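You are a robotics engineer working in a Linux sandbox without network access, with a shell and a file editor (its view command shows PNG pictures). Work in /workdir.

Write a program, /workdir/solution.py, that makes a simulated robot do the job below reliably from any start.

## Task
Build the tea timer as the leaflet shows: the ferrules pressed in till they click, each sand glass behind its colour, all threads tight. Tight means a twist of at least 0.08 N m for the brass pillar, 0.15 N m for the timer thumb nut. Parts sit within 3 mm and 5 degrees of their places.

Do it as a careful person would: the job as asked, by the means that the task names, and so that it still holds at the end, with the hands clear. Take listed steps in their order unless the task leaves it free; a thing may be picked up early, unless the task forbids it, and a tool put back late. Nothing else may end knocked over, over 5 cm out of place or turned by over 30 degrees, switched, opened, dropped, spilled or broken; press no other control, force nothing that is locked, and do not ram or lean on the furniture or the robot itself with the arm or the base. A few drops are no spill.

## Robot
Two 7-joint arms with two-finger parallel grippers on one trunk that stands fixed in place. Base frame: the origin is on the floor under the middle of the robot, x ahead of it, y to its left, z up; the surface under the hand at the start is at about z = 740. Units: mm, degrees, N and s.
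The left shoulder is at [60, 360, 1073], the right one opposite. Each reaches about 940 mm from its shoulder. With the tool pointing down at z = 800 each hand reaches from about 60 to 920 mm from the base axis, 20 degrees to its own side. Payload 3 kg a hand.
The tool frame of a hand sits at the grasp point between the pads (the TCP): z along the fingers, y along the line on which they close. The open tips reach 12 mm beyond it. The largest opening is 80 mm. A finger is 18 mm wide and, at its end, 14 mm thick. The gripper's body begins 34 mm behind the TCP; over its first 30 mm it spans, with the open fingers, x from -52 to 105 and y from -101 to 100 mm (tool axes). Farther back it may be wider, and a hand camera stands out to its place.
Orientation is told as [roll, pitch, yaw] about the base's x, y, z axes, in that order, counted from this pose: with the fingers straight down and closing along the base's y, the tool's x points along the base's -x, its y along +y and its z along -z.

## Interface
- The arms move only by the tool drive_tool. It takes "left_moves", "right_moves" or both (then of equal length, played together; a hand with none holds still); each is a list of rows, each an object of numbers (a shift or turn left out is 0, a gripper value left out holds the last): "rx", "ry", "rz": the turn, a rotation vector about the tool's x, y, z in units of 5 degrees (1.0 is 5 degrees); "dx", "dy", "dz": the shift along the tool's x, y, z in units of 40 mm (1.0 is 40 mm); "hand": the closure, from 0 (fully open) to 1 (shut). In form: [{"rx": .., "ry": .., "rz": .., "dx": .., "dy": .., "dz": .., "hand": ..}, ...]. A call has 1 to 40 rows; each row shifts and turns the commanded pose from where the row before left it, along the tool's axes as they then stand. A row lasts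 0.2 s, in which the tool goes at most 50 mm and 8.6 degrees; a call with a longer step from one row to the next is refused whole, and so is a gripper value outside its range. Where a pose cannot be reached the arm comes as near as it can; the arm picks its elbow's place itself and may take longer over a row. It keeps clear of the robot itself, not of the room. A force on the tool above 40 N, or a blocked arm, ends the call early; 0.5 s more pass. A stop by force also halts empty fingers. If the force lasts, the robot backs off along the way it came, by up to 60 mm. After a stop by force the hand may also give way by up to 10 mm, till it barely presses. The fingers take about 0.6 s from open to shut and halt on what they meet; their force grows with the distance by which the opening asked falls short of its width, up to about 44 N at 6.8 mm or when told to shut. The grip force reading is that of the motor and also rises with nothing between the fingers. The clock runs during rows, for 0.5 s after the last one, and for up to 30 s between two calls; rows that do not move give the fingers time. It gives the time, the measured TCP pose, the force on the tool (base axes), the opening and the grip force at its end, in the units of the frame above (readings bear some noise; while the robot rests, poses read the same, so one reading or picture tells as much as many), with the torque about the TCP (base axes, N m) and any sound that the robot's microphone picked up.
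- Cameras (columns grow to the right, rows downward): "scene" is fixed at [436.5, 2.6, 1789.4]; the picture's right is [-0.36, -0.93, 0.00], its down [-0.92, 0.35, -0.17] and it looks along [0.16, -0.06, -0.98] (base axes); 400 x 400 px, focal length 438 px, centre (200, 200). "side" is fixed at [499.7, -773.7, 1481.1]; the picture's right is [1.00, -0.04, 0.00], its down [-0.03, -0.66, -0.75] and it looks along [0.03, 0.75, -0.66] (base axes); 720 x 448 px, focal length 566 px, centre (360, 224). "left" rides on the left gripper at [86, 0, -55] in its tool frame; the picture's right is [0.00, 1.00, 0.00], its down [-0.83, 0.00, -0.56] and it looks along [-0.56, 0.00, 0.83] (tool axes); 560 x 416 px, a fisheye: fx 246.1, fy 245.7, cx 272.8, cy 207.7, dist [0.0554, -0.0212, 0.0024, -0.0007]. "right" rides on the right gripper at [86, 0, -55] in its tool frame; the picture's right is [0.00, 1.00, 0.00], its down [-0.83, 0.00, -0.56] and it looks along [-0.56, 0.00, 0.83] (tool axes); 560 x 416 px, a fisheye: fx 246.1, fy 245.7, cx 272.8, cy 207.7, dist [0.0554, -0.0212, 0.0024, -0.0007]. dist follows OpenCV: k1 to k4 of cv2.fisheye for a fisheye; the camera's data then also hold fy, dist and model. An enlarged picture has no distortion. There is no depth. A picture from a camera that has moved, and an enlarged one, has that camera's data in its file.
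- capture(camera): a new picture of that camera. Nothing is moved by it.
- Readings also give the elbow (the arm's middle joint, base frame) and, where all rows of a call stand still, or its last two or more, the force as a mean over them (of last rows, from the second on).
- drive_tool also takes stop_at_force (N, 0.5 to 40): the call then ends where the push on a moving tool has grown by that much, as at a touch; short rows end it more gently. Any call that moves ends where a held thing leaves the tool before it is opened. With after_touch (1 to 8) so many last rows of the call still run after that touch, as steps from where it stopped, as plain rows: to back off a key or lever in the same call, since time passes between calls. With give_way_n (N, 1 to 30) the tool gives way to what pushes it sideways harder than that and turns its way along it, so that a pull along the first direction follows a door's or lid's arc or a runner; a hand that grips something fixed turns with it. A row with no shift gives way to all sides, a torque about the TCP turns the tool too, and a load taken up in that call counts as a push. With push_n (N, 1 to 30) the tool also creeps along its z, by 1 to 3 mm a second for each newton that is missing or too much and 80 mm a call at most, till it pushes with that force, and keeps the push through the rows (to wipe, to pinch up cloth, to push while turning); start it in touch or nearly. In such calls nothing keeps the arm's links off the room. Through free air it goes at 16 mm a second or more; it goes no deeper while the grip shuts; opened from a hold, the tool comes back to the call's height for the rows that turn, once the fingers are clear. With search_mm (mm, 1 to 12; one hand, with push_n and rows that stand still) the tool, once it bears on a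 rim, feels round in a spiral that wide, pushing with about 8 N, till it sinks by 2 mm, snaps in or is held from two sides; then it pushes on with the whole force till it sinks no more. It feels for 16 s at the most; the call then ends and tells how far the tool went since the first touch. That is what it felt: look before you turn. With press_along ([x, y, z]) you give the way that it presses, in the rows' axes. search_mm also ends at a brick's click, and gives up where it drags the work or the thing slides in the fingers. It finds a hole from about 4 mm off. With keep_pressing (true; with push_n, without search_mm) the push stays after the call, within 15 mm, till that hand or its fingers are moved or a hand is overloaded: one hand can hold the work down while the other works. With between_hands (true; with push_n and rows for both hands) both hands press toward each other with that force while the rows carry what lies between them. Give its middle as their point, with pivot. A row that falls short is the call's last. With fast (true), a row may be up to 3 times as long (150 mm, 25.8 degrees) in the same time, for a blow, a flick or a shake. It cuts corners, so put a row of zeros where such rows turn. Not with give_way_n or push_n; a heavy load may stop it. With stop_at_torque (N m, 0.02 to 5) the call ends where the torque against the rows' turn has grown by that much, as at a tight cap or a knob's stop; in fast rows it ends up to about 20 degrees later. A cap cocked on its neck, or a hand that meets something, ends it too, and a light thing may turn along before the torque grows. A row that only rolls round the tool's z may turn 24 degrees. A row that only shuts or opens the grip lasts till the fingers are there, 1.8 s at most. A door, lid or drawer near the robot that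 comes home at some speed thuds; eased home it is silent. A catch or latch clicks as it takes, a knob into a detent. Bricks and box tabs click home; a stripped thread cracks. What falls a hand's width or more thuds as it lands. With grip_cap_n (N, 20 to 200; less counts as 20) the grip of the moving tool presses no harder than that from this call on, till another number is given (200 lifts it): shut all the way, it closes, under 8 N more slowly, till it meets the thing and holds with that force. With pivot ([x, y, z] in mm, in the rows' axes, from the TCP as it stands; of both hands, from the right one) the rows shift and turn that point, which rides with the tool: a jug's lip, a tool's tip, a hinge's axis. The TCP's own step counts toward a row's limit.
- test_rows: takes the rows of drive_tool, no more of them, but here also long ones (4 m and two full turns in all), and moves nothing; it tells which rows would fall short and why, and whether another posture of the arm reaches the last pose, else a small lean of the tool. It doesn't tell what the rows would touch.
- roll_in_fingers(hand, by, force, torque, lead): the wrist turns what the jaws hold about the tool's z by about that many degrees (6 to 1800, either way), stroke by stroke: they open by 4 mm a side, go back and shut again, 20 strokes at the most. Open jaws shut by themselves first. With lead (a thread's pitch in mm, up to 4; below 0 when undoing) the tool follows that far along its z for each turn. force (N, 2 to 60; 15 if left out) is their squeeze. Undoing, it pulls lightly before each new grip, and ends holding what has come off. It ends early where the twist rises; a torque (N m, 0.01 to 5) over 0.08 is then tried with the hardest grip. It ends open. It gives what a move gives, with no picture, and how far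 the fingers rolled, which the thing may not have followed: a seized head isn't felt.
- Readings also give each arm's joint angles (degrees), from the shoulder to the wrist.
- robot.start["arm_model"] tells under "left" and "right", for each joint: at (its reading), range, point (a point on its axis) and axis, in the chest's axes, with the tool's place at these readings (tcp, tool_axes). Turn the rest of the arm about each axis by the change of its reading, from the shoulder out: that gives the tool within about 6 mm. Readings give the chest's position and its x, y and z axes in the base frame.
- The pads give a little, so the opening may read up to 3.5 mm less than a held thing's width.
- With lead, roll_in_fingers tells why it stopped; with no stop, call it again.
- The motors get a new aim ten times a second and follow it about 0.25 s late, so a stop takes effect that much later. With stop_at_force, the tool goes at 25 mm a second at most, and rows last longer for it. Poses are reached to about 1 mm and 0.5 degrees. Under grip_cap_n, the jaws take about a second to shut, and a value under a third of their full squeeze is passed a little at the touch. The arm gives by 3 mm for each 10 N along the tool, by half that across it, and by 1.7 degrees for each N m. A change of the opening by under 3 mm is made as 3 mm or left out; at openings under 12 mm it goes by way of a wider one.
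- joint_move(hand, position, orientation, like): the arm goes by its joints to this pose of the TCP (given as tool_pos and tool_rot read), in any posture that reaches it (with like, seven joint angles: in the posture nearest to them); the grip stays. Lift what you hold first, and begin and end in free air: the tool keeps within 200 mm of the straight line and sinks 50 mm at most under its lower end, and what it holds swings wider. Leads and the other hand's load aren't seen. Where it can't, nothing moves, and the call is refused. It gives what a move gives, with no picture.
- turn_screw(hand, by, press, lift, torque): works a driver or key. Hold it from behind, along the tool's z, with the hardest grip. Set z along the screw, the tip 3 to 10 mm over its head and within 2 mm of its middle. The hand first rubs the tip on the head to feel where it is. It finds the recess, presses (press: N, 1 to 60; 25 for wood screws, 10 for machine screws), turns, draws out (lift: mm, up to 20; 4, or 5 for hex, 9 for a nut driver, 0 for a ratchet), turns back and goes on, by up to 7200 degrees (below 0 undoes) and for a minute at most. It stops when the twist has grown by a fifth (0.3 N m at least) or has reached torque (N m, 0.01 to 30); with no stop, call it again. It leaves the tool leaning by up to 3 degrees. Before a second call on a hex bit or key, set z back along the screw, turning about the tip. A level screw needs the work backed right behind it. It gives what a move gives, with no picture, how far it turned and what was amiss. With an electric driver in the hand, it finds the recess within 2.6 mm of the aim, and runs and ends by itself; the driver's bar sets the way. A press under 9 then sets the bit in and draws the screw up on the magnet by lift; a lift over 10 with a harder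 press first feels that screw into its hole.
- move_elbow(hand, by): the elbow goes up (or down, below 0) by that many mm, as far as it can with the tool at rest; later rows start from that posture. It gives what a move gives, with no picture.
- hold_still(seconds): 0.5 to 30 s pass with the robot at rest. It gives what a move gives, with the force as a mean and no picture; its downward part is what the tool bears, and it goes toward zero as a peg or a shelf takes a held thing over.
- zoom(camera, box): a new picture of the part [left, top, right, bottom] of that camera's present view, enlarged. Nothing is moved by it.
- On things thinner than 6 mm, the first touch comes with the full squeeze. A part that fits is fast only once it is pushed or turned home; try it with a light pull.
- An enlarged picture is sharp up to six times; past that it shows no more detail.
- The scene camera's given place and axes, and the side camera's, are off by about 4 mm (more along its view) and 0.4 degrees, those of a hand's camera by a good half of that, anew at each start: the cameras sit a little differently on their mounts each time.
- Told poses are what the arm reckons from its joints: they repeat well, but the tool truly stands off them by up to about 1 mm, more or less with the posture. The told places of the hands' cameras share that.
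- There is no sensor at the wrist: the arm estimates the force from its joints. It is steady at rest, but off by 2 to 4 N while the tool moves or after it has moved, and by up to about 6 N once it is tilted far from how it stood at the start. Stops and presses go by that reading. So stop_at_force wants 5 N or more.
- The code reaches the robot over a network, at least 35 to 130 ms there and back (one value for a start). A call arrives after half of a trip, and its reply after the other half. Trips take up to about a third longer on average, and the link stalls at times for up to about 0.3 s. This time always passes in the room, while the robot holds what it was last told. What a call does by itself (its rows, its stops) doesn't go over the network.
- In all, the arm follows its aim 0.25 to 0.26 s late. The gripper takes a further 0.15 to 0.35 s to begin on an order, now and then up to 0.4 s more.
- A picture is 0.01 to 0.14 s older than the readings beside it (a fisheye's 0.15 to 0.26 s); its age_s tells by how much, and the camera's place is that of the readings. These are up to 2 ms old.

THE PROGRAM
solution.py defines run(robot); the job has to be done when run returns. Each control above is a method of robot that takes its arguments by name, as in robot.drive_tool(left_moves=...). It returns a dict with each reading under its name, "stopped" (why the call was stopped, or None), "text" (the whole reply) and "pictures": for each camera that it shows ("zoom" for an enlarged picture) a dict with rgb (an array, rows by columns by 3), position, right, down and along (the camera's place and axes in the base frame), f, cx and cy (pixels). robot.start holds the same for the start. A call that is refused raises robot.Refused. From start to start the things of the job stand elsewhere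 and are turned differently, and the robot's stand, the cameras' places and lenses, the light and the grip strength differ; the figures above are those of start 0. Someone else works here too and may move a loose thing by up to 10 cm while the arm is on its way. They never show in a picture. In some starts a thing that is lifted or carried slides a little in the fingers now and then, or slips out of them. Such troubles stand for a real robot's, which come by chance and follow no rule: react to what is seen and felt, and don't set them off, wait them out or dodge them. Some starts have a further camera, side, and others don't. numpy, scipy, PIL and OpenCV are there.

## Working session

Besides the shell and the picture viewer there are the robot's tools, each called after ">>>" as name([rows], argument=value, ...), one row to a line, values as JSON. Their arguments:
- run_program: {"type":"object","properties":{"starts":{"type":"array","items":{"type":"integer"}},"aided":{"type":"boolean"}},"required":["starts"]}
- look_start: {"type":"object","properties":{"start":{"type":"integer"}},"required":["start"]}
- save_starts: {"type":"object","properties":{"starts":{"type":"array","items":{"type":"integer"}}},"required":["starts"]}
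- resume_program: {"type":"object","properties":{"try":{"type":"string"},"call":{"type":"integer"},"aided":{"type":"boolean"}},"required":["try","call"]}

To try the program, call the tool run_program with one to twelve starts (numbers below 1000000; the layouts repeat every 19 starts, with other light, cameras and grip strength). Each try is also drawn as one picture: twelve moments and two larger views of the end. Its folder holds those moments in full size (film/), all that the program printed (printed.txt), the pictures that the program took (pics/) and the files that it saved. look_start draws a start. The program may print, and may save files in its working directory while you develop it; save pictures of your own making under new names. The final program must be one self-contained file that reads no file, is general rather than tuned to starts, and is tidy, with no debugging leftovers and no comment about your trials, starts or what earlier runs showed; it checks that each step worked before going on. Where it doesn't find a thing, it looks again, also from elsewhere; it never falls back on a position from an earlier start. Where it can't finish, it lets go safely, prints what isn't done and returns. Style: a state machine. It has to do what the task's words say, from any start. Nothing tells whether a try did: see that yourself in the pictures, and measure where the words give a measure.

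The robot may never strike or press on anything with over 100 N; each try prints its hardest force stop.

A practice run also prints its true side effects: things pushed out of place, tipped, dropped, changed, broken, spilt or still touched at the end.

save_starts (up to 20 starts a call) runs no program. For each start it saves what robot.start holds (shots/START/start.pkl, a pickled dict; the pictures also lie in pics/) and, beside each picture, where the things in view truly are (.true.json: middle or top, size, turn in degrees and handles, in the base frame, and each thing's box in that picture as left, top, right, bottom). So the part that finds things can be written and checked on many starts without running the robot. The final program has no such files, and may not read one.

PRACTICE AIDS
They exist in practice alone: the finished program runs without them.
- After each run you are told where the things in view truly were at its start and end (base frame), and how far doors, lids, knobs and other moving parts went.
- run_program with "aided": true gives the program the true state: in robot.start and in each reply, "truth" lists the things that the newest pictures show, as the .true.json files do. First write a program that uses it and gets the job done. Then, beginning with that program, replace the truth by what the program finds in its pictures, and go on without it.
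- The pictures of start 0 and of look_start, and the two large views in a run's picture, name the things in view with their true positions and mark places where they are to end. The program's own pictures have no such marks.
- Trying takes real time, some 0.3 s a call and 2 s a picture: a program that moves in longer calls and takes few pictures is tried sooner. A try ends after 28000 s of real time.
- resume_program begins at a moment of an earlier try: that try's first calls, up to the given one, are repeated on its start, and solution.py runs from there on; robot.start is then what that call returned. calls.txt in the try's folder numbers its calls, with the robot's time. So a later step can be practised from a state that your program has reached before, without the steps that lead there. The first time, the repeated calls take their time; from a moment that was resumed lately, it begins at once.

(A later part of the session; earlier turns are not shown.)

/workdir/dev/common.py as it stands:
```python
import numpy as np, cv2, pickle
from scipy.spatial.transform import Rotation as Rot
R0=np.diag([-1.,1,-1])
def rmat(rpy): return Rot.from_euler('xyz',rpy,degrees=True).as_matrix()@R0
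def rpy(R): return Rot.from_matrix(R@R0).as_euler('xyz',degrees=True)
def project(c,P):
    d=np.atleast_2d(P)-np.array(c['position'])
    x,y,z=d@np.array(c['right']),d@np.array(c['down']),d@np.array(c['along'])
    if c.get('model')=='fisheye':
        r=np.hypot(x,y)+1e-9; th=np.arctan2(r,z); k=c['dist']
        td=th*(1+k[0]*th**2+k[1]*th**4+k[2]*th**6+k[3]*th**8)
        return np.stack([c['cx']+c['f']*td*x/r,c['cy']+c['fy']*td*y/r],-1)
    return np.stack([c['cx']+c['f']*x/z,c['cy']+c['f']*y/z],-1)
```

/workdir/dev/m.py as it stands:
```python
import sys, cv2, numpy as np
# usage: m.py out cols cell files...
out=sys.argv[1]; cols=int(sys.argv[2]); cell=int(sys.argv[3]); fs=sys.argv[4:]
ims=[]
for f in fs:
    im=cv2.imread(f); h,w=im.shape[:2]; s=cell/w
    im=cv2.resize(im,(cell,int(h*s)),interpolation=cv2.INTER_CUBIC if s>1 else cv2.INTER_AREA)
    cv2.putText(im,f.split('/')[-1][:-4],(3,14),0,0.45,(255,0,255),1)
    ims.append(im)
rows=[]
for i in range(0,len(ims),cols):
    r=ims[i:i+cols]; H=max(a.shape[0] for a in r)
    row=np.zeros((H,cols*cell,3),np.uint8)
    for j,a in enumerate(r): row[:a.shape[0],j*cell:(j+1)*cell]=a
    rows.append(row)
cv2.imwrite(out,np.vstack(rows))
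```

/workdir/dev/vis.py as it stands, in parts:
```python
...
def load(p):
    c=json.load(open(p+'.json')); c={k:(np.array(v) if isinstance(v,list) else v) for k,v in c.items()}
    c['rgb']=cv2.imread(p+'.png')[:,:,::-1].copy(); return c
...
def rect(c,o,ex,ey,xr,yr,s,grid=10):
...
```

View /workdir/view/a.png

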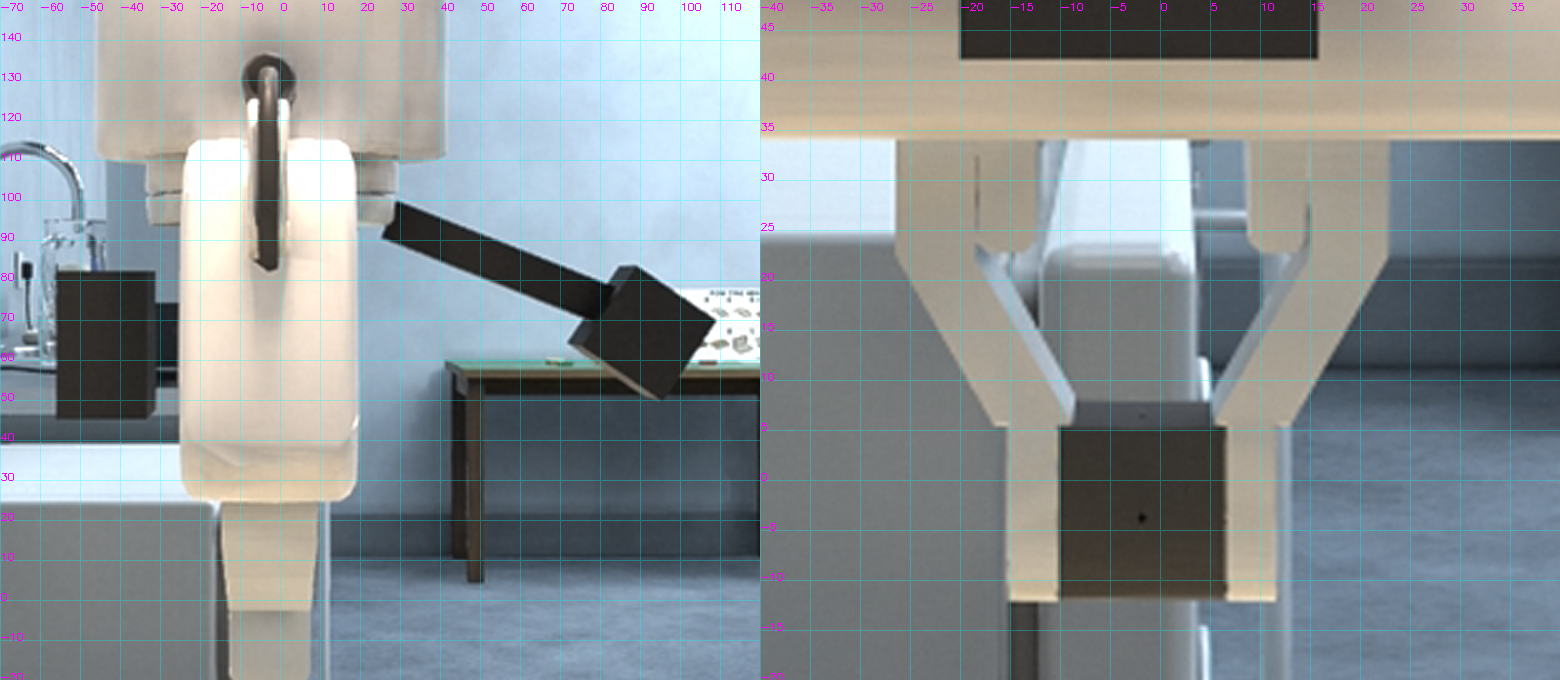

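```bash
cd /workdir; ls runs/004_start8/pics/*zoom.png; cat > dev/t1.py <<'E'
from vis import *
import glob
Z=[f[:-4] for f in sorted(glob.glob('/workdir/runs/004_start8/pics/*zoom.png'))]
a=np.radians(-75.3); e=[np.cos(a),np.sin(a),0]
A=rect(load(Z[0]),[768,-218.5,740],e,[0,0,1],(-75,75),(-5,125),5.5,5)
a=np.radians(2); e=np.array([np.cos(a),np.sin(a),0]); n=np.array([-e[1],e[0],0])
B=load(Z[1])['rgb'][:,:,::-1]; C=load(Z[2])['rgb'][:,:,::-1]; D=load(Z[3])['rgb'][:,:,::-1]
cv2.imwrite('/workdir/view/a.png',A)
cv2.imwrite('/workdir/view/b.png',np.hstack([B,C,D]))
E
cd dev; python3 t1.py
```

```text
runs/004_start8/pics/006_zoom.png
runs/004_start8/pics/012_zoom.png
runs/004_start8/pics/014_zoom.png
runs/004_start8/pics/016_zoom.png
```

View /workdir/view/a.png

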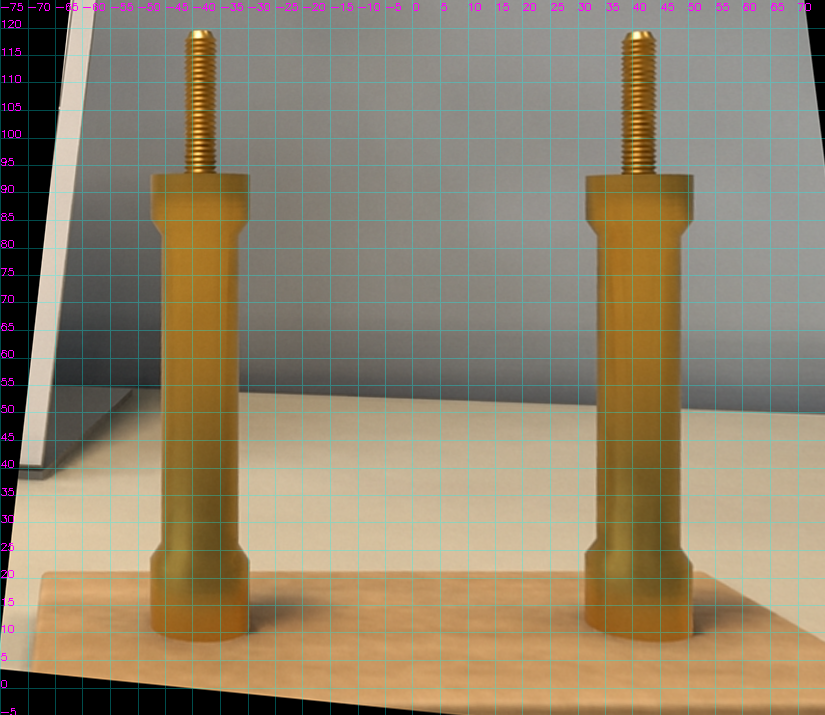

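View /workdir/view/b.png

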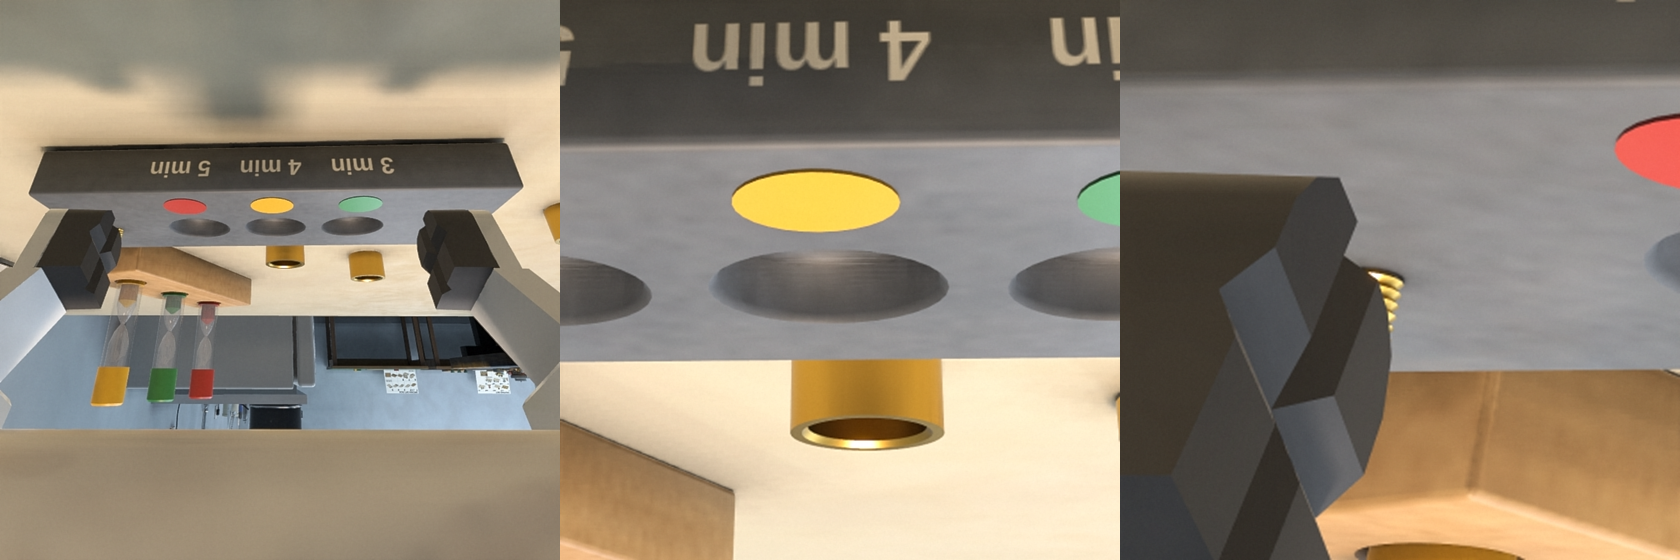

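```bash
cd /workdir; ls runs/003_start8/pics | tr '\n' ' '; cat > dev/kin.py <<'E'
import numpy as np, pickle
from common import *
def rotvec(w):
    t=np.linalg.norm(w)
    if t<1e-12: return np.eye(3)
    k=w/t; K=np.array([[0,-k[2],k[1]],[k[2],0,-k[0]],[-k[1],k[0],0]])
    return np.eye(3)+np.sin(t)*K+(1-np.cos(t))*K@K
class Kin:
    def __init__(s,start,side):
        m=start['arm_model'][side]
        C=np.array(start['chest axes']).T; o=np.array(start['chest position'])
        s.at=np.array(m['at']); s.lo,s.hi=np.array(m['range']).T
        s.pt=np.array(m['point'])@C.T+o; s.ax=np.array(m['axis'])@C.T
        s.ax/=np.linalg.norm(s.ax,axis=1,keepdims=True)
        s.tcp=C@m['tcp']+o; s.R=C@np.array(m['tool_axes']).T
    def fk(s,q):
        R=np.eye(3); t=np.zeros(3); A=[];P=[]
        for a,p,d in zip(s.ax,s.pt,np.radians(q-s.at)):
            A.append(R@a);P.append(R@p+t)
            Q=rotvec(a*d); t=t+R@(p-Q@p); R=R@Q
        return R@s.tcp+t,R@s.R,np.array(A),np.array(P)
    def ik(s,p,R,q0,it=100):
        q=np.array(q0,float)
        for _ in range(it):
            pp,RR,A,P=s.fk(q)
            e=np.r_[p-pp,300*Rot.from_matrix(R@RR.T).as_rotvec()]
            if np.linalg.norm(e)<.3: return q
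            J=np.vstack([np.cross(A,pp-P).T,300*A.T])
            dq=np.degrees(J.T@np.linalg.solve(J@J.T+100*np.eye(6),e))
            q=np.clip(q+dq*min(1,15/np.abs(dq).max()),s.lo,s.hi)
        return None
if __name__=='__main__':
    st=pickle.load(open('/workdir/shots/8/start.pkl','rb'))
    k=Kin(st,'right')
    print(k.fk(np.array([26.7, 52.5, -2.4, 79.1, 2.6, 48.5, 23.4]))[:2], k.R)
    for tilt in (0,15,30,45):
      for z in (752,780,830,880,920,980,1050):
        q=np.array([0,30,0,100,0,50,0.]); 
        for r in range(500,1100,5):
            q2=k.ik(np.array([60+r,-360,z]),rmat([0,-tilt,0]),q)
            if q2 is None: break
            q=q2
        qq=np.array([0,30,0,100,0,50,0.]); 
        for r2 in range(500,0,-5):
            q2=k.ik(np.array([60+r2,-360,z]),rmat([0,-tilt,0]),qq)
            if q2 is None: break
            qq=q2
        print(tilt,z,r-5,q.round(),r2+5,qq.round())
E
cd dev; python3 kin.py
```

```text
000_left.json 000_left.png 000_right.json 000_right.png 000_scene.json 000_scene.png 000_side.json 000_side.png 003_right.json 003_right.png 004_zoom.json 004_zoom.png 007_right.json 007_right.png 008_zoom.json 008_zoom.png 010_right.json 010_right.png 011_zoom.json 011_zoom.png 014_right.json 014_right.png 015_zoom.json 015_zoom.png 017_right.json 017_right.png 018_zoom.json 018_zoom.png 021_right.json 021_right.png 022_zoom.json 022_zoom.png 023_left.json 023_left.png (array([723.06256171, -52.74097333, 799.96156895]), array([[-9.99998635e-01, -1.86823481e-03, -9.64710799e-04],
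       [-1.86894533e-03,  9.99999149e-01,  3.74097223e-04],
       [ 9.63170474e-04,  3.75299274e-04, -9.99999835e-01]])) [[-1.0e+00 -1.2e-03 -5.0e-04]
 [-1.2e-03  1.0e+00 -7.0e-04]
 [ 5.0e-04 -7.0e-04 -1.0e+00]]
0 752 795 [ 0. 78. -0. 38.  0. 64. -0.] 270 [  0.  17.  -0. 174.  -0. -10.   0.]
0 780 800 [ 0. 77. -0. 36.  0. 67. -0.] 285 [ -0.   8.   0. 174.  -0.  -2.   0.]
0 830 805 [ 0. 74. -0. 35.  0. 71. -0.] 300 [ -0.  -6.   0. 174.   0.  12.  -0.]
0 880 805 [ 0. 69. -0. 36.  0. 75. -0.] 305 [  0. -18.   0. 173.   0.  25.  -0.]
0 920 805 [ 0. 68. -0. 32.  0. 80. -0.] 295 [  0. -30.   0. 174.   0.  36.  -0.]
0 980 795 [ 0. 60. -0. 38.  0. 82. -0.] 270 [  0. -47.   0. 174.   0.  54.  -0.]
0 1050 780 [ 0. 54. -0. 38.  0. 88. -0.] 195 [  0. -75.   0. 174.   0.  81.   0.]
15 752 840 [ 0. 81. -0. 38.  0. 46. -0.] 315 [  0.  26.  -0. 171.  -0. -33.   0.]
15 780 845 [ 0. 78. -0. 38.  0. 48. -0.] 320 [  0.  17.  -0. 174.  -0. -26.   0.]
15 830 855 [ 0. 79. -0. 30.  0. 56. -0.] 345 [  0.   3.  -0. 173.  -0. -11.   0.]
15 880 855 [ 0. 71. -0. 37.  0. 57. -0.] 355 [  0. -11.   0. 173.   0.   2.  -0.]
15 920 855 [ 0. 68. -0. 37.  0. 60. -0.] 350 [  0. -22.   0. 174.   0.  13.  -0.]
15 980 850 [ 0. 63. -0. 38.  0. 65. -0.] 335 [  0. -39.   0. 174.   0.  30.  -0.]
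15 1050 840 [ 0. 59. -0. 35.  0. 72. -0.] 285 [  0. -62.   0. 174.   0.  53.  -0.]
30 752 875 [ 0. 89. -0. 28.  0. 32. -0.] 500 [  0.  37.  -0. 146.  -0. -33.   0.]
30 780 880 [ 0. 84. -0. 35.  0. 31. -0.] 475 [  0.  31.  -0. 152.  -0. -33.   0.]
30 830 890 [ 0. 80. -0. 33.  0. 36. -0.] 410 [  0.  16.  -0. 167.  -0. -33.   0.]
30 880 895 [ 0. 75. -0. 36.  0. 39. -0.] 385 [  0.   0.  -0. 174.  -0. -24.  -0.]
30 920 895 [ 0. 70. -0. 39.  0. 41. -0.] 395 [  0. -10.  -0. 173.   0. -13.  -0.]
30 980 895 [ 0. 66. -0. 37.  0. 46. -0.] 390 [  0. -27.   0. 174.  -0.   3.  -0.]
30 1050 890 [ 0. 64. -0. 31.  0. 55. -0.] 365 [  0. -46.   0. 173.   0.  23.  -0.]
45 752 495 [  0.  30.   0. 100.   0.  50.   0.] 505 [  0.  30.   0. 100.   0.  50.   0.]
45 780 495 [  0.  30.   0. 100.   0.  50.   0.] 505 [  0.  30.   0. 100.   0.  50.   0.]
45 830 495 [  0.  30.   0. 100.   0.  50.   0.] 505 [  0.  30.   0. 100.   0.  50.   0.]
45 880 495 [  0.  30.   0. 100.   0.  50.   0.] 505 [  0.  30.   0. 100.   0.  50.   0.]
45 920 495 [  0.  30.   0. 100.   0.  50.   0.] 505 [  0.  30.   0. 100.   0.  50.   0.]
45 980 925 [ 0. 70. -0. 38.  0. 27. -0.] 425 [ -0. -13.   0. 173.  -0. -26.  -0.]
45 1050 925 [ 0. 68. -0. 32.  0. 36. -0.] 415 [  0. -32.   0. 174.  -0.  -7.  -0.]
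```

```bash
cd /workdir; cat > dev/lay.py <<'E'
import json, numpy as np, glob
def truth(i):
    T={}
    for f in glob.glob(f'/workdir/shots/{i}/pics/*.true.json'):
        for t in json.load(open(f))['things']: T[(t['name'],tuple(t['centre']))]=t
    return list(T.values())
if __name__=='__main__':
  for i in range(19):
    T=truth(i); s=''
    d=lambda p:'%d/%d'%(np.hypot(p[0]-60,p[1]-360),np.hypot(p[0]-60,p[1]+360))
    for t in T:
        if t['name']=='timer base':
            a=np.radians(t['yaw']); e=np.array([np.cos(a),np.sin(a)]); c=np.array(t['centre'][:2])
            s+='studs '+d(c+75*e)+' '+d(c-75*e)
    for n in ('pillar','ferrule','sand glass','bar','nut'):
        s+=' | '+n[:4]+' '+' '.join(d(t['centre']) for t in T if t['name'].endswith(n))
    print(i,s)
E
python3 dev/lay.py
```

```text
0 studs 600/442 748/501 | pill 961/697 1034/726 | ferr 631/684 504/615 456/682 | sand 705/789 738/769 675/811 | bar 842/689 | nut 746/688 637/588
1 studs 694/580 591/451 | pill 920/714 976/707 | ferr 722/698 529/694 598/869 | sand 722/815 735/778 713/854 | bar 822/740 | nut 779/609 808/455
2 studs 729/684 879/773 | pill 965/709 1000/681 | ferr 597/594 492/678 637/728 | sand 720/896 711/848 734/946 | bar 690/458 | nut 604/525 922/545
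3 studs 720/661 586/554 | pill 791/620 853/611 | ferr 620/676 522/712 523/847 | sand 656/815 685/792 629/841 | bar 647/365 | nut 867/721 900/581
4 studs 858/638 732/642 | pill 926/590 1007/640 | ferr 542/542 621/648 601/715 | sand 699/811 733/795 668/832 | bar 727/313 | nut 509/493 808/492
5 studs 726/666 848/806 | pill 876/685 955/724 | ferr 665/707 605/719 503/781 | sand 800/932 834/923 768/945 | bar 709/475 | nut 675/599 616/588
6 studs 771/769 820/678 | pill 926/713 994/727 | ferr 619/572 602/711 538/734 | sand 689/837 699/798 682/877 | bar 725/494 | nut 813/593 948/562
7 studs 677/679 602/761 | pill 771/787 794/737 | ferr 462/667 470/776 408/825 | sand 601/944 589/895 617/994 | bar 530/506 | nut 592/839 501/629
8 studs 714/817 578/696 | pill 882/720 946/725 | ferr 473/658 530/806 606/816 | sand 682/939 711/922 657/960 | bar 698/529 | nut 827/861 781/730
9 studs 424/652 509/537 | pill 867/763 913/742 | ferr 583/607 585/704 618/895 | sand 685/828 722/814 653/846 | bar 896/627 | nut 784/745 695/643
10 studs 782/793 640/681 | pill 943/760 977/728 | ferr 635/779 513/728 623/838 | sand 724/940 718/895 735/988 | bar 856/658 | nut 876/569 783/558
11 studs 639/547 562/411 | pill 836/673 893/661 | ferr 549/638 457/709 533/798 | sand 633/919 603/864 665/974 | bar 745/588 | nut 764/754 810/505
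12 studs 572/641 714/743 | pill 854/779 927/802 | ferr 644/812 580/760 498/800 | sand 727/970 729/929 730/1011 | bar 958/695 | nut 776/681 708/509
13 studs 690/808 719/696 | pill 761/644 805/608 | ferr 451/718 400/696 640/834 | sand 592/901 606/867 582/937 | bar 766/450 | nut 611/533 575/626
14 studs 761/779 743/642 | pill 811/557 888/580 | ferr 559/681 504/651 552/761 | sand 686/873 715/853 660/896 | bar 594/545 | nut 980/662 903/733
15 studs 631/629 521/507 | pill 888/665 963/689 | ferr 540/695 635/740 424/756 | sand 667/897 695/876 641/919 | bar 864/562 | nut 691/485 655/551
16 studs 636/506 725/650 | pill 876/619 927/602 | ferr 653/685 558/698 380/636 | sand 653/818 676/787 634/851 | bar 1036/716 | nut 548/579 573/395
17 studs 762/702 880/847 | pill 962/778 983/736 | ferr 564/685 626/812 531/823 | sand 792/903 787/858 802/950 | bar 742/518 | nut 699/777 644/572
18 studs 883/742 818/594 | pill 1006/735 1066/742 | ferr 636/678 587/579 491/660 | sand 736/789 753/754 722/824 | bar 857/457 | nut 644/521 688/644
```

```bash
cd /workdir; cat > dev/t1.py <<'E'
from vis import *
P='/workdir/runs/002_start8/pics/'
a=np.radians(2); e=np.array([np.cos(a),np.sin(a),0]); n=np.array([-e[1],e[0],0])
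A=rect(load(P+'009_zoom'),[654,107,764],e,n,(-110,110),(-50,50),6,5)
B=rect(load(P+'019_zoom'),[654,107,764],e,n,(-110,110),(-50,50),6,5)
cv2.imwrite('/workdir/view/a.png',np.vstack([A,B]))
E
cd dev; python3 t1.py
```

```text
(no output)
```

View /workdir/view/a.png

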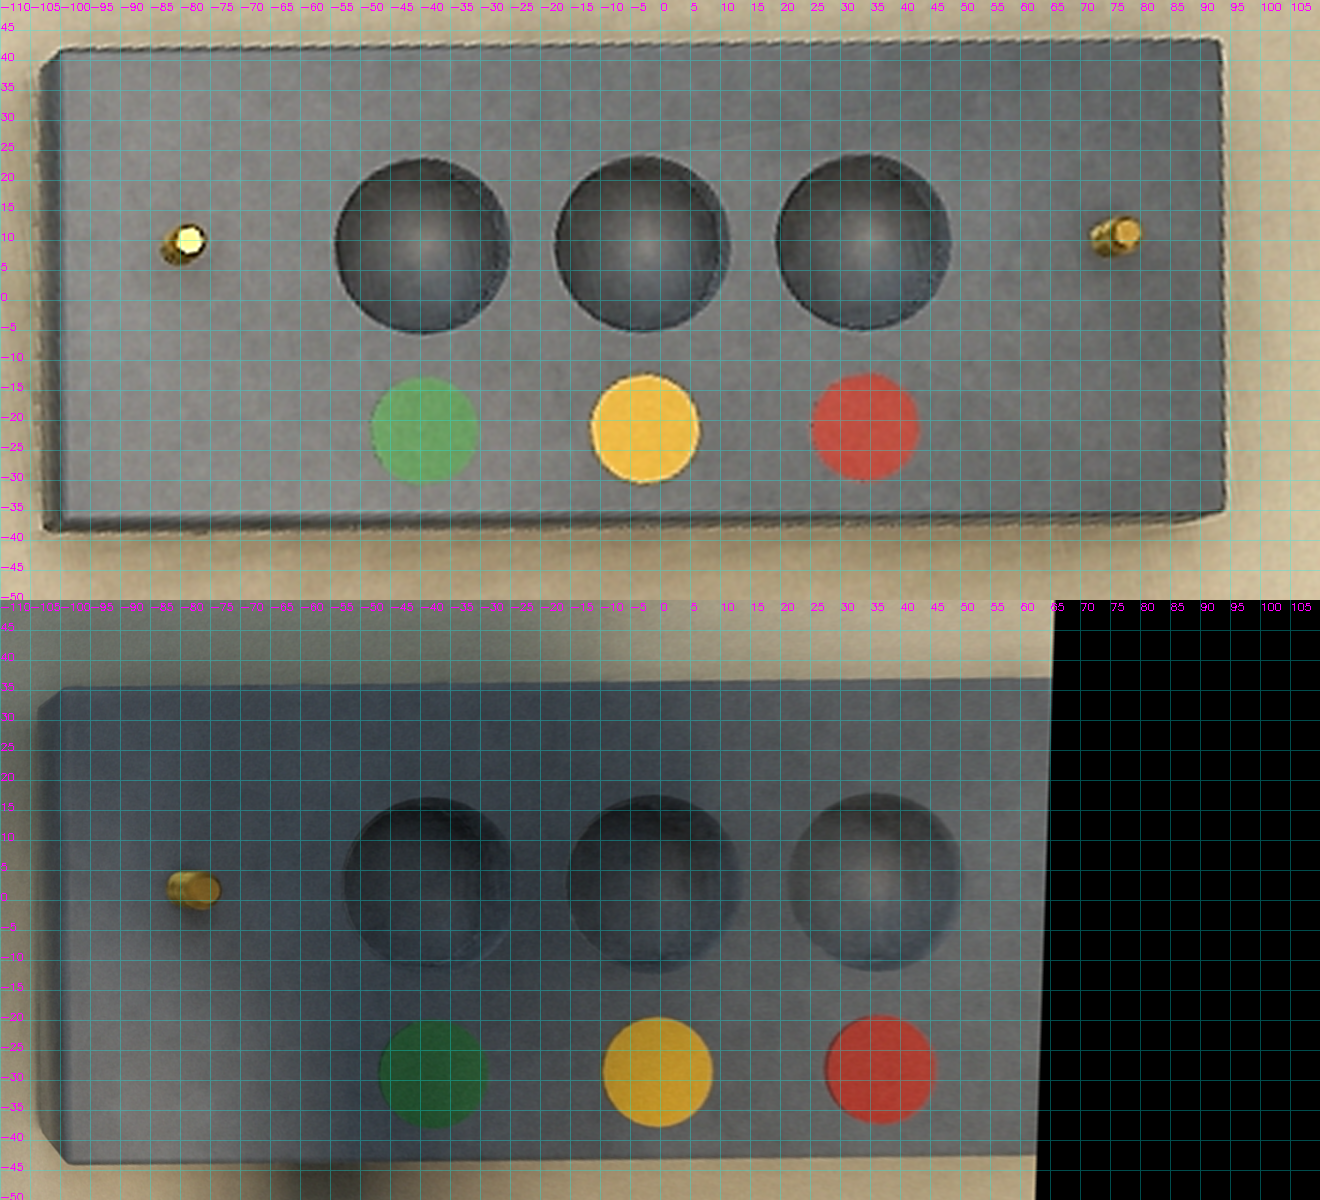

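```bash
cd /workdir; cat > dev/lib.py <<'E'
import numpy as np, cv2, pickle, math
from scipy.spatial.transform import Rotation as Rot
np.set_printoptions(precision=2,suppress=True,linewidth=160)
R0=np.diag([-1.,1,-1])
def rmat(rpy): return Rot.from_euler('xyz',rpy,degrees=True).as_matrix()@R0
def rpy(R): return Rot.from_matrix(R@R0).as_euler('xyz',degrees=True)
def project(c,P):
    d=np.atleast_2d(P)-np.array(c['position'])
    x,y,z=d@np.array(c['right']),d@np.array(c['down']),d@np.array(c['along'])
    if c.get('model')=='fisheye':
        r=np.hypot(x,y)+1e-9; th=np.arctan2(r,z); k=c['dist']
        td=th*(1+k[0]*th**2+k[1]*th**4+k[2]*th**6+k[3]*th**8)
        return np.stack([c['cx']+c['f']*td*x/r,c['cy']+c['fy']*td*y/r],-1)
    return np.stack([c['cx']+c['f']*x/z,c['cy']+c['f']*y/z],-1)
class Arm:
    def __init__(s,robot,side):
        s.robot=robot; s.side=side; s.take(robot.start); s.yaw=rpy(s.R)[2]
    def take(s,r,log=None):
        k=s.side; s.r=r
        s.p=np.array(r[k+'_tool_pos']); s.R=rmat(r[k+'_tool_rot']); s.F=np.array(r[k+'_ft_force']); s.T=np.array(r[k+'_ft_torque'])
        s.gap=r[k+'_finger_gap']; s.q=np.array(r[k+'_joint angles'])
        if log is not None:
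            extra=[l for l in r['text'].split('\n') if not l.startswith(('time','left_','right_','chest','truth'))]
            print(f"{r['time']:.1f} {k[0]} {log}: p{s.p} o{rpy(s.R)} F{s.F} T{s.T} gap {s.gap} gf {r[k+'_gripper_force']} q7 {s.q[6]} stop={r['stopped']} {extra}")
        return r
    def drive(s,rows,log=None,**kw):
        return s.take(s.robot.drive_tool(**{s.side+'_moves':rows},**kw),log)
    def rows(s,p,yaw,tilt,step,turn=8):
        y0=s.yaw+(rpy(s.R)[2]-s.yaw+180)%360-180; r0,t0=rpy(s.R)[:2]
        n=max(1,math.ceil(np.linalg.norm(p-s.p)/step),math.ceil(math.hypot(yaw-y0,-tilt-t0)/turn))
        out=[]; pp,RR=s.p,s.R
        for i in range(1,n+1):
            a=i/n; p2=s.p+a*(p-s.p); R2=rmat([r0*(1-a),t0+a*(-tilt-t0),y0+a*(yaw-y0)])
            d=RR.T@(p2-pp)/40; w=np.degrees(Rot.from_matrix(RR.T@R2).as_rotvec())/5
            out.append(dict(zip(('dx','dy','dz','rx','ry','rz'),map(float,[*d,*w])))); pp,RR=p2,R2
        return out
    def go(s,p,yaw=None,tilt=0,step=40,log=None,hand=None,**kw):
        yaw=s.yaw if yaw is None else yaw
        rows=s.rows(np.array(p,float),yaw,tilt,step); s.yaw=yaw
        if hand is not None: rows[0]['hand']=hand
        for i in range(0,len(rows),40):
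            r=s.drive(rows[i:i+40],log,**kw)
            if r['stopped']: break
        return r
    def grip(s,gap,log=None,**kw):
        return s.drive([{'hand':float(np.clip(1-gap/80,0,1))}],log,**kw)
def zoom_at(robot,cam,P,half):
    c=robot.capture(camera=cam)['pictures'][cam]
    u=project(c,np.array(P,float))[0]
    return robot.zoom(camera=cam,box=[u[0]-half,u[1]-half,u[0]+half,u[1]+half])
def things(r,name): return [t for t in r['truth'] if t['name'].endswith(name)]
def show(r,name):
    for t in things(r,name): print('   T',t['name'],t['centre'],t['yaw'],t['tilt'],t['foot_top_z'],{k:v for k,v in t.items() if k not in('name','centre','yaw','tilt','foot_top_z','size')})
E
cat > dev/e1.py <<'E'
def run(robot):
    L,R=Arm(robot,'left'),Arm(robot,'right')
    b=things(robot.start,'timer base')[0]; a=np.radians(b['yaw']); e=np.array([np.cos(a),np.sin(a),0]); n=np.array([-e[1],e[0],0])
    B=lambda u,v,z: np.array([*b['centre'][:2],0])+u*e+v*n+[0,0,z]
    stud=B(78,6,0)
    L.go([560,230,950],-90,35,log='obs'); L.go([stud[0],150,800],-90,35,log='obs')
    P=np.array(things(robot.start,'pillar')[0]['centre']); P[2]=0
    R.go(P+[0,0,950],0,log='over',hand=0.5); R.go(P+[0,0,950],0,log='again'); R.go(P+[0,0,950],0,log='again')
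    R.drive([{}],log='still')
    R.go(P+[0,0,831],0,log='down',step=20); R.go(P+[0,0,831],0,log='again')
    R.grip(0,log='grip')
    R.go(P+[0,0,860],0,log='up',step=10)
    show(robot.capture(camera='right'),'pillar')
    R.go(P+[0,0,950],0,log='up')
    R.go(stud+[0,0,950],0,log='over')
    R.go(stud+[0,0,858],0,log='near',step=20)
    R.go(stud+[0,0,858],0,log='near',step=20)
    show(zoom_at(robot,'left',stud+[0,0,775],21),'pillar')
    zoom_at(robot,'right',stud+[0,0,775],25)
    R.go(stud+[0,0,840],0,log='touch',step=1,stop_at_force=6)
    show(zoom_at(robot,'left',stud+[0,0,775],21),'pillar')
    R.drive([{}]*5,log='search',push_n=8,search_mm=4)
    show(zoom_at(robot,'left',stud+[0,0,775],21),'pillar')
    for i in range(3):
        r=R.take(robot.roll_in_fingers(hand='right',by=1440,force=20,torque=0.12,lead=1.0),'roll')
        r=zoom_at(robot,'left',stud+[0,0,775],21); show(r,'pillar'); show(r,'base')
    R.grip(40,log='open')
    R.go(stud+[0,0,950],0,log='over')
E
cat > dev/mk.sh <<'E'
#!/bin/bash
cat /workdir/dev/lib.py /workdir/dev/$1 > /workdir/solution.py
E
chmod +x dev/mk.sh; dev/mk.sh e1.py
```

```text
(no output)
```

>>> run_program(starts=[15], aided=true)

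```text
start 15: the program ran to its end; ended at 157 s after 36 calls; force stops 0; side effects: none; picture: runs/005_start15/film.png
truly, at the start (base frame, mm): timer base middle [503.0, -6.0, 756.0], turned 3.0 degrees; green sand glass middle [718.0, 250.0, 791.0], turned -70.0 degrees; yellow sand glass middle [736.0, 198.0, 791.0], turned -70.0 degrees; red sand glass middle [699.0, 301.0, 791.0], turned -70.0 degrees; walnut bar middle [619.0, -300.0, 747.0], turned -92.0 degrees; brass pillar middle [715.0, -241.0, 804.0], turned -66.0 degrees; timer thumb nut middle [506.0, -168.0, 748.0], turned 86.0 degrees; brass pillar middle [748.0, -314.0, 804.0], turned -66.0 degrees; timer thumb nut middle [539.0, -87.0, 748.0], turned 37.0 degrees; brass ferrule middle [551.0, 133.0, 749.0], turned 118.0 degrees; brass ferrule middle [640.0, 101.0, 749.0], turned -85.0 degrees; brass ferrule middle [475.0, 273.0, 749.0], turned -94.0 degrees; glass holder middle [718.0, 250.0, 752.0], turned -70.0 degrees; pillar board middle [731.0, -277.0, 750.0], turned -66.0 degrees; leaflet middle [926.0, 37.0, 873.0], turned -84.0 degrees
truly, at the end (base frame, mm): timer base middle [506.0, -20.0, 756.0], turned 6.0 degrees; green sand glass middle [718.0, 250.0, 791.0], turned -70.0 degrees; yellow sand glass middle [736.0, 198.0, 791.0], turned -70.0 degrees; red sand glass middle [699.0, 301.0, 791.0], turned -70.0 degrees; walnut bar middle [619.0, -300.0, 747.0], turned -92.0 degrees; brass pillar middle [583.0, -5.0, 816.0], turned -57.0 degrees; timer thumb nut middle [506.0, -168.0, 748.0], turned 86.0 degrees; brass pillar middle [747.0, -313.0, 804.0], turned -66.0 degrees; timer thumb nut middle [539.0, -87.0, 748.0], turned 37.0 degrees;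 brass ferrule middle [551.0, 133.0, 749.0], turned 118.0 degrees; brass ferrule middle [640.0, 101.0, 749.0], turned -85.0 degrees; brass ferrule middle [475.0, 273.0, 749.0], turned -94.0 degrees; glass holder middle [718.0, 250.0, 752.0], turned -70.0 degrees; leaflet middle [926.0, 37.0, 873.0], turned -84.0 degrees; pillar board middle [731.0, -276.0, 750.0], turned -66.0 degrees
lies on the row's line, as far along as the tool got ["right joints allow a turn about the tool's z of: [110.0, -280.0]", "stopped in row 15 (right hand): the force on the tool changed by as much as was asked; the commanded pose now lies on the row's line, as far along as the tool got"]
   T brass pillar [580.0, 5.0, 820.0] -65.0 0 [766.0, 874.0] {}
   T brass pillar [747.0, -313.0, 804.0] -66.0 0 [750.0, 858.0] {}
34.9 r search: p[583.6  -2.2 847.9] o[ 0.1 -0.1  0. ] F[7.6 4.3 5.8] T[-0.05 -0.02  0.06] gap 17.4 gf 34.0 q7 38.0 stop=None ["right joints allow a turn about the tool's z of: [120.0, -280.0]", 'the right tool went since the first touch: [3.5, -7.2, 0.1]']
   T brass pillar [584.0, -3.0, 820.0] -65.0 0 [766.0, 874.0] {}
   T brass pillar [747.0, -313.0, 804.0] -66.0 0 [750.0, 858.0] {}
97.4 r roll: p[582.2  -5.  846.5] o[  0.    0.  -99.7] F[-0.2  0.3 -0.9] T[ 0.15 -0.05 -0.24] gap 28.5 gf 0.0 q7 118.7 stop=None ['fingers rolled: 1000.0', 'strokes: 7']
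   T brass pillar [583.0, -5.0, 817.0] 17.0 0 [763.0, 871.0] {}
   T brass pillar [747.0, -313.0, 804.0] -66.0 0 [750.0, 858.0] {}
   T timer base [506.0, -20.0, 756.0] 6.0 0 [740.0, 772.0] {}
142.1 r roll: p[582.1  -4.7 845.8] o[-0.4  0.1 62.8] F[-0.8  0.2  0.4] T[ 0.16 -0.31 -0.01] gap 28.5 gf 0.0 q7 -24.4 stop=the twist at the wrist rose to the torque asked for ['fingers rolled: 415.0', 'strokes: 5', 'stopped: the twist at the wrist rose to the torque asked for']
   T brass pillar [583.0, -5.0, 816.0] -55.0 0 [762.0, 870.0] {}
   T brass pillar [747.0, -313.0, 804.0] -66.0 0 [750.0, 858.0] {}
   T timer base [506.0, -20.0, 756.0] 6.0 0 [740.0, 772.0] {}
154.0 r roll: p[582.1  -4.9 845.8] o[-0.3  0.1 60.3] F[-2.1 -0.6  0.4] T[ 0.26 -0.12 -0.18] gap 28.5 gf 0.0 q7 -22.2 stop=the twist at the wrist rose to the torque asked for ['fingers rolled: 2.0', 'strokes: 2', 'stopped: the twist at the wrist rose to the torque asked for']
   T brass pillar [583.0, -5.0, 816.0] -57.0 0 [762.0, 870.0] {}
   T brass pillar [747.0, -313.0, 804.0] -66.0 0 [750.0, 858.0] {}
   T timer base [506.0, -20.0, 756.0] 6.0 0 [740.0, 772.0] {}
155.1 r open: p[582.1  -4.9 845.8] o[-0.3  0.1 60.3] F[-2.  -0.7  0.3] T[ 0.28 -0.12 -0.18] gap 39.5 gf 0.1 q7 -22.2 stop=None ["right joints allow a turn about the tool's z of: [180.0, -210.0]"]
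157.2 r over: p[580.7   3.8 949.4] o[0.1 0.  0. ] F[-1.8 -1.3  1.8] T[ 0.13 -0.14 -0.14] gap 39.5 gf 0.1 q7 34.1 stop=None ["right joints allow a turn about the tool's z of: [90.0, -270.0]"]
```

```bash
cd /workdir; head -22 runs/005_start15/printed.txt | sed 's/\["[a-z]* joints allow[^"]*"//' | cut -c1-250; python3 dev/m.py view/a.png 4 390 runs/005_start15/pics/*zoom.png
```

```text
3.2 l obs: p[560.3 229.7 949.8] o[  0.2 -35.  -90.3] F[0.8 0.5 1. ] T[0.08 0.22 0.28] gap 80.0 gf 0.1 q7 -119.9 stop=None ]
4.7 l obs: p[579.5 150.4 800. ] o[ -0.2 -35.  -89.7] F[-1.1  1.1  2.1] T[-0.12  0.    0.38] gap 80.0 gf 0.0 q7 -130.1 stop=None ]
6.8 r over: p[ 714.1 -240.6  950.7] o[0.  0.  0.1] F[-2.  -1.8  0.4] T[ 0.17 -0.2  -0.11] gap 40.0 gf 0.1 q7 10.8 stop=None ]
7.7 r again: p[ 715.1 -241.7  949.7] o[0.  0.  0.1] F[-0.7 -0.9 -0.6] T[ 0.22 -0.02 -0.1 ] gap 40.0 gf 0.0 q7 10.7 stop=None ]
8.6 r again: p[ 714.7 -240.5  950.1] o[0.  0.  0.1] F[-1.1  0.  -0.5] T[ 0.16 -0.28 -0.09] gap 40.0 gf 0.1 q7 10.8 stop=None ]
10.2 r still: p[ 715.7 -241.2  950. ] o[0.  0.  0.1] F[-0.5  0.   0.6] T[ 0.1  -0.24 -0.12] gap 40.0 gf 0.0 q7 10.8 stop=None ]
12.1 r down: p[ 714.6 -240.3  830.3] o[ 0.   0.1 -0.4] F[ 0.1  0.5 -0.9] T[ 0.12 -0.14 -0.13] gap 40.0 gf 0.1 q7 11.5 stop=None ]
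12.8 r again: p[ 715.6 -241.2  831.3] o[-0.   0.1  0.1] F[ 0.2 -0.9  0. ] T[0.32 0.06 0.02] gap 40.0 gf 0.1 q7 11.0 stop=None ]
14.0 r grip: p[ 715.6 -241.7  831.5] o[-0.2  0.1  0.1] F[-0.3 -2.6  1.4] T[ 0.25  0.02 -0.01] gap 17.3 gf 33.6 q7 11.2 stop=None ]
15.1 r up: p[ 714.8 -240.9  859.7] o[-0.   0.1  0.1] F[-1.5  0.7 -2.3] T[-0.07 -0.17 -0.03] gap 17.4 gf 34.6 q7 11.0 stop=None ]
   T brass pillar [714.0, -241.0, 832.0] -66.0 2 [778.0, 887.0] {}
   T brass pillar [747.0, -313.0, 804.0] -66.0 0 [750.0, 858.0] {}
16.4 r up: p[ 714.3 -241.2  949.9] o[0.  0.  0.1] F[-2.5 -1.5 -0.6] T[ 0.3  -0.25 -0.01] gap 17.4 gf 33.8 q7 10.8 stop=None ]
18.3 r over: p[581.2   4.7 950.5] o[-0.1 -0.2  0.1] F[ 0.2 -1.1 -1. ] T[ 0.23  0.02 -0.06] gap 17.4 gf 34.2 q7 37.7 stop=None ]
19.9 r near: p[581.3   4.8 858.5] o[ 0.4 -0.3 -0.4] F[-2.  -0.5  1.6] T[ 0.19 -0.13  0.04] gap 17.4 gf 34.1 q7 39.0 stop=None ]
20.6 r near: p[580.5   4.  857.4] o[-0.1  0.   0.1] F[-1.4  0.   0.6] T[ 0.12 -0.19  0.02] gap 17.4 gf 34.6 q7 38.7 stop=None ]
   T brass pillar [580.0, 4.0, 830.0] -66.0 2 [776.0, 884.0] {}
   T brass pillar [747.0, -313.0, 804.0] -66.0 0 [750.0, 858.0] {}
24.4 r touch: p[580.4   5.  848. ] o[-0.3  0.3  0.1] F[ 0.5  0.1 -0.2] T[-0.09 -0.16 -0.01] gap 17.4 gf 34.2 q7 38.8 stop=stopped in row 15 (right hand): the force on the tool changed by as much as was asked; the commanded pose now lies on the row's 
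   T brass pillar [580.0, 5.0, 820.0] -65.0 0 [766.0, 874.0] {}
   T brass pillar [747.0, -313.0, 804.0] -66.0 0 [750.0, 858.0] {}
34.9 r search: p[583.6  -2.2 847.9] o[ 0.1 -0.1  0. ] F[7.6 4.3 5.8] T[-0.05 -0.02  0.06] gap 17.4 gf 34.0 q7 38.0 stop=None , 'the right tool went since the first touch: [3.5, -7.2, 0.1]']
```

View /workdir/view/a.png

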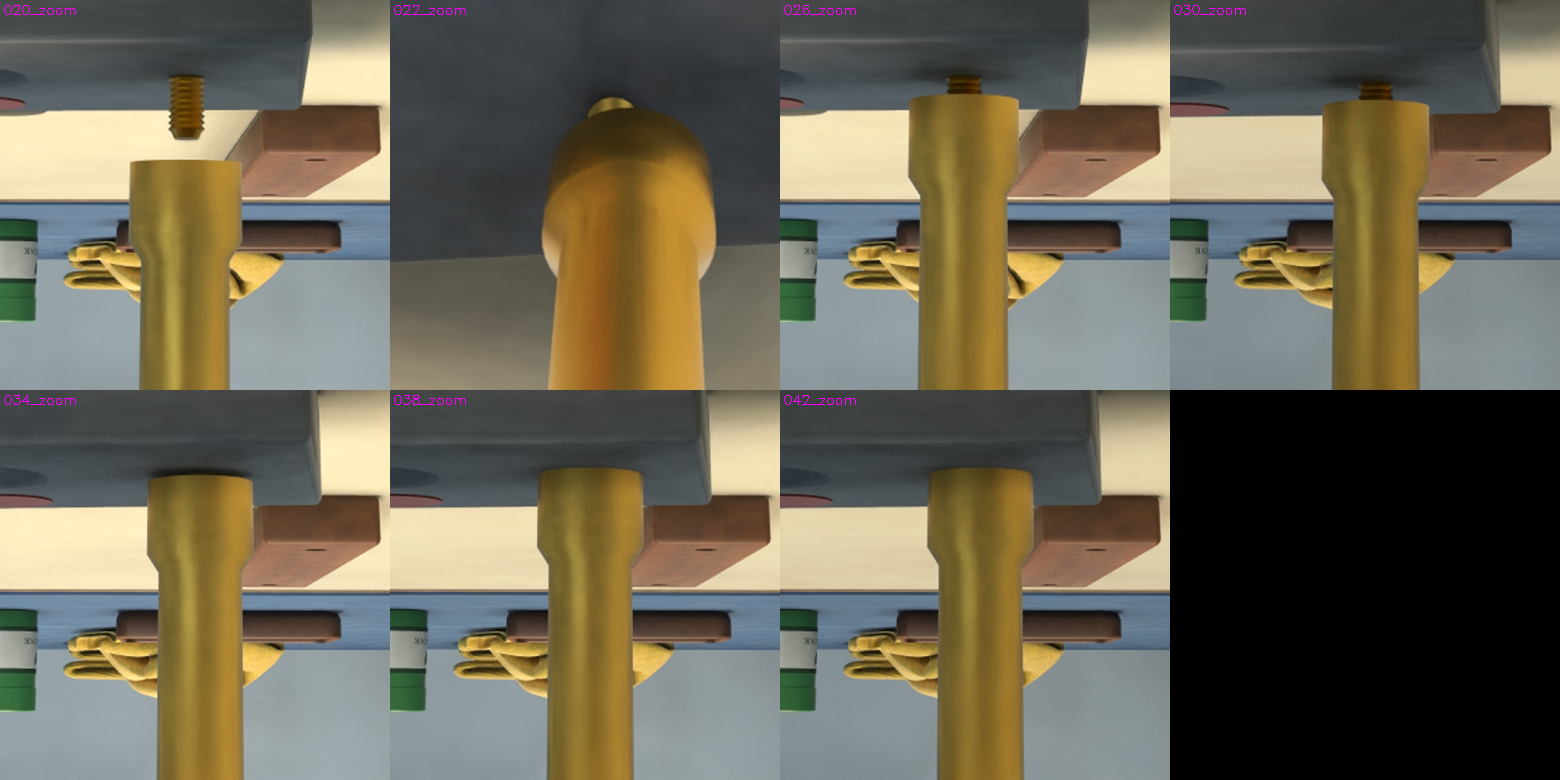

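```bash
cd /workdir; python3 - <<'E'
s=open('dev/lib.py').read()
s=s.replace("if not l.startswith(('time','left_','right_','chest','truth'))]","if not l.startswith(('time','left_','right_','chest','truth','left joints','right joints','stopped'))]").replace("stop={r['stopped']}","stop={(r['stopped'] or '')[:75]}")
open('dev/lib.py','w').write(s)
E
cat > dev/e2.py <<'E'
def run(robot):
    L,R=Arm(robot,'left'),Arm(robot,'right')
    R.go([600,-200,900],0,log='a')
    for i in range(8): R.drive([{}],log='still')
    for i in range(4): R.drive([{}]*4,log='still4')
    for i in range(3): R.take(robot.hold_still(seconds=0.5),'hold')
    for i in range(6): R.drive([{'dy':0.2/40}],log='y+.2')
    for i in range(4): R.drive([{'dz':0.25*(-1)**i}],log='z10')
    for i in range(4): R.drive([{'dz':0.025*(-1)**i}]*10,log='z10slow')
    for i in range(4): R.drive([{'dz':0.25*(-1)**i},{},{},{}],log='z10+still')
    for i in range(4): R.drive([{'dx':1*(-1)**i}]*3+[{},{},{}],log='x120+still')
    for i in range(2):
        c=robot.capture(camera='right'); print(c['pictures']['right']['position'], list(c))
    print(robot.test_rows(right_moves=[{'dx':-10}]))
E
dev/mk.sh e2.py
```

```text
(no output)
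```

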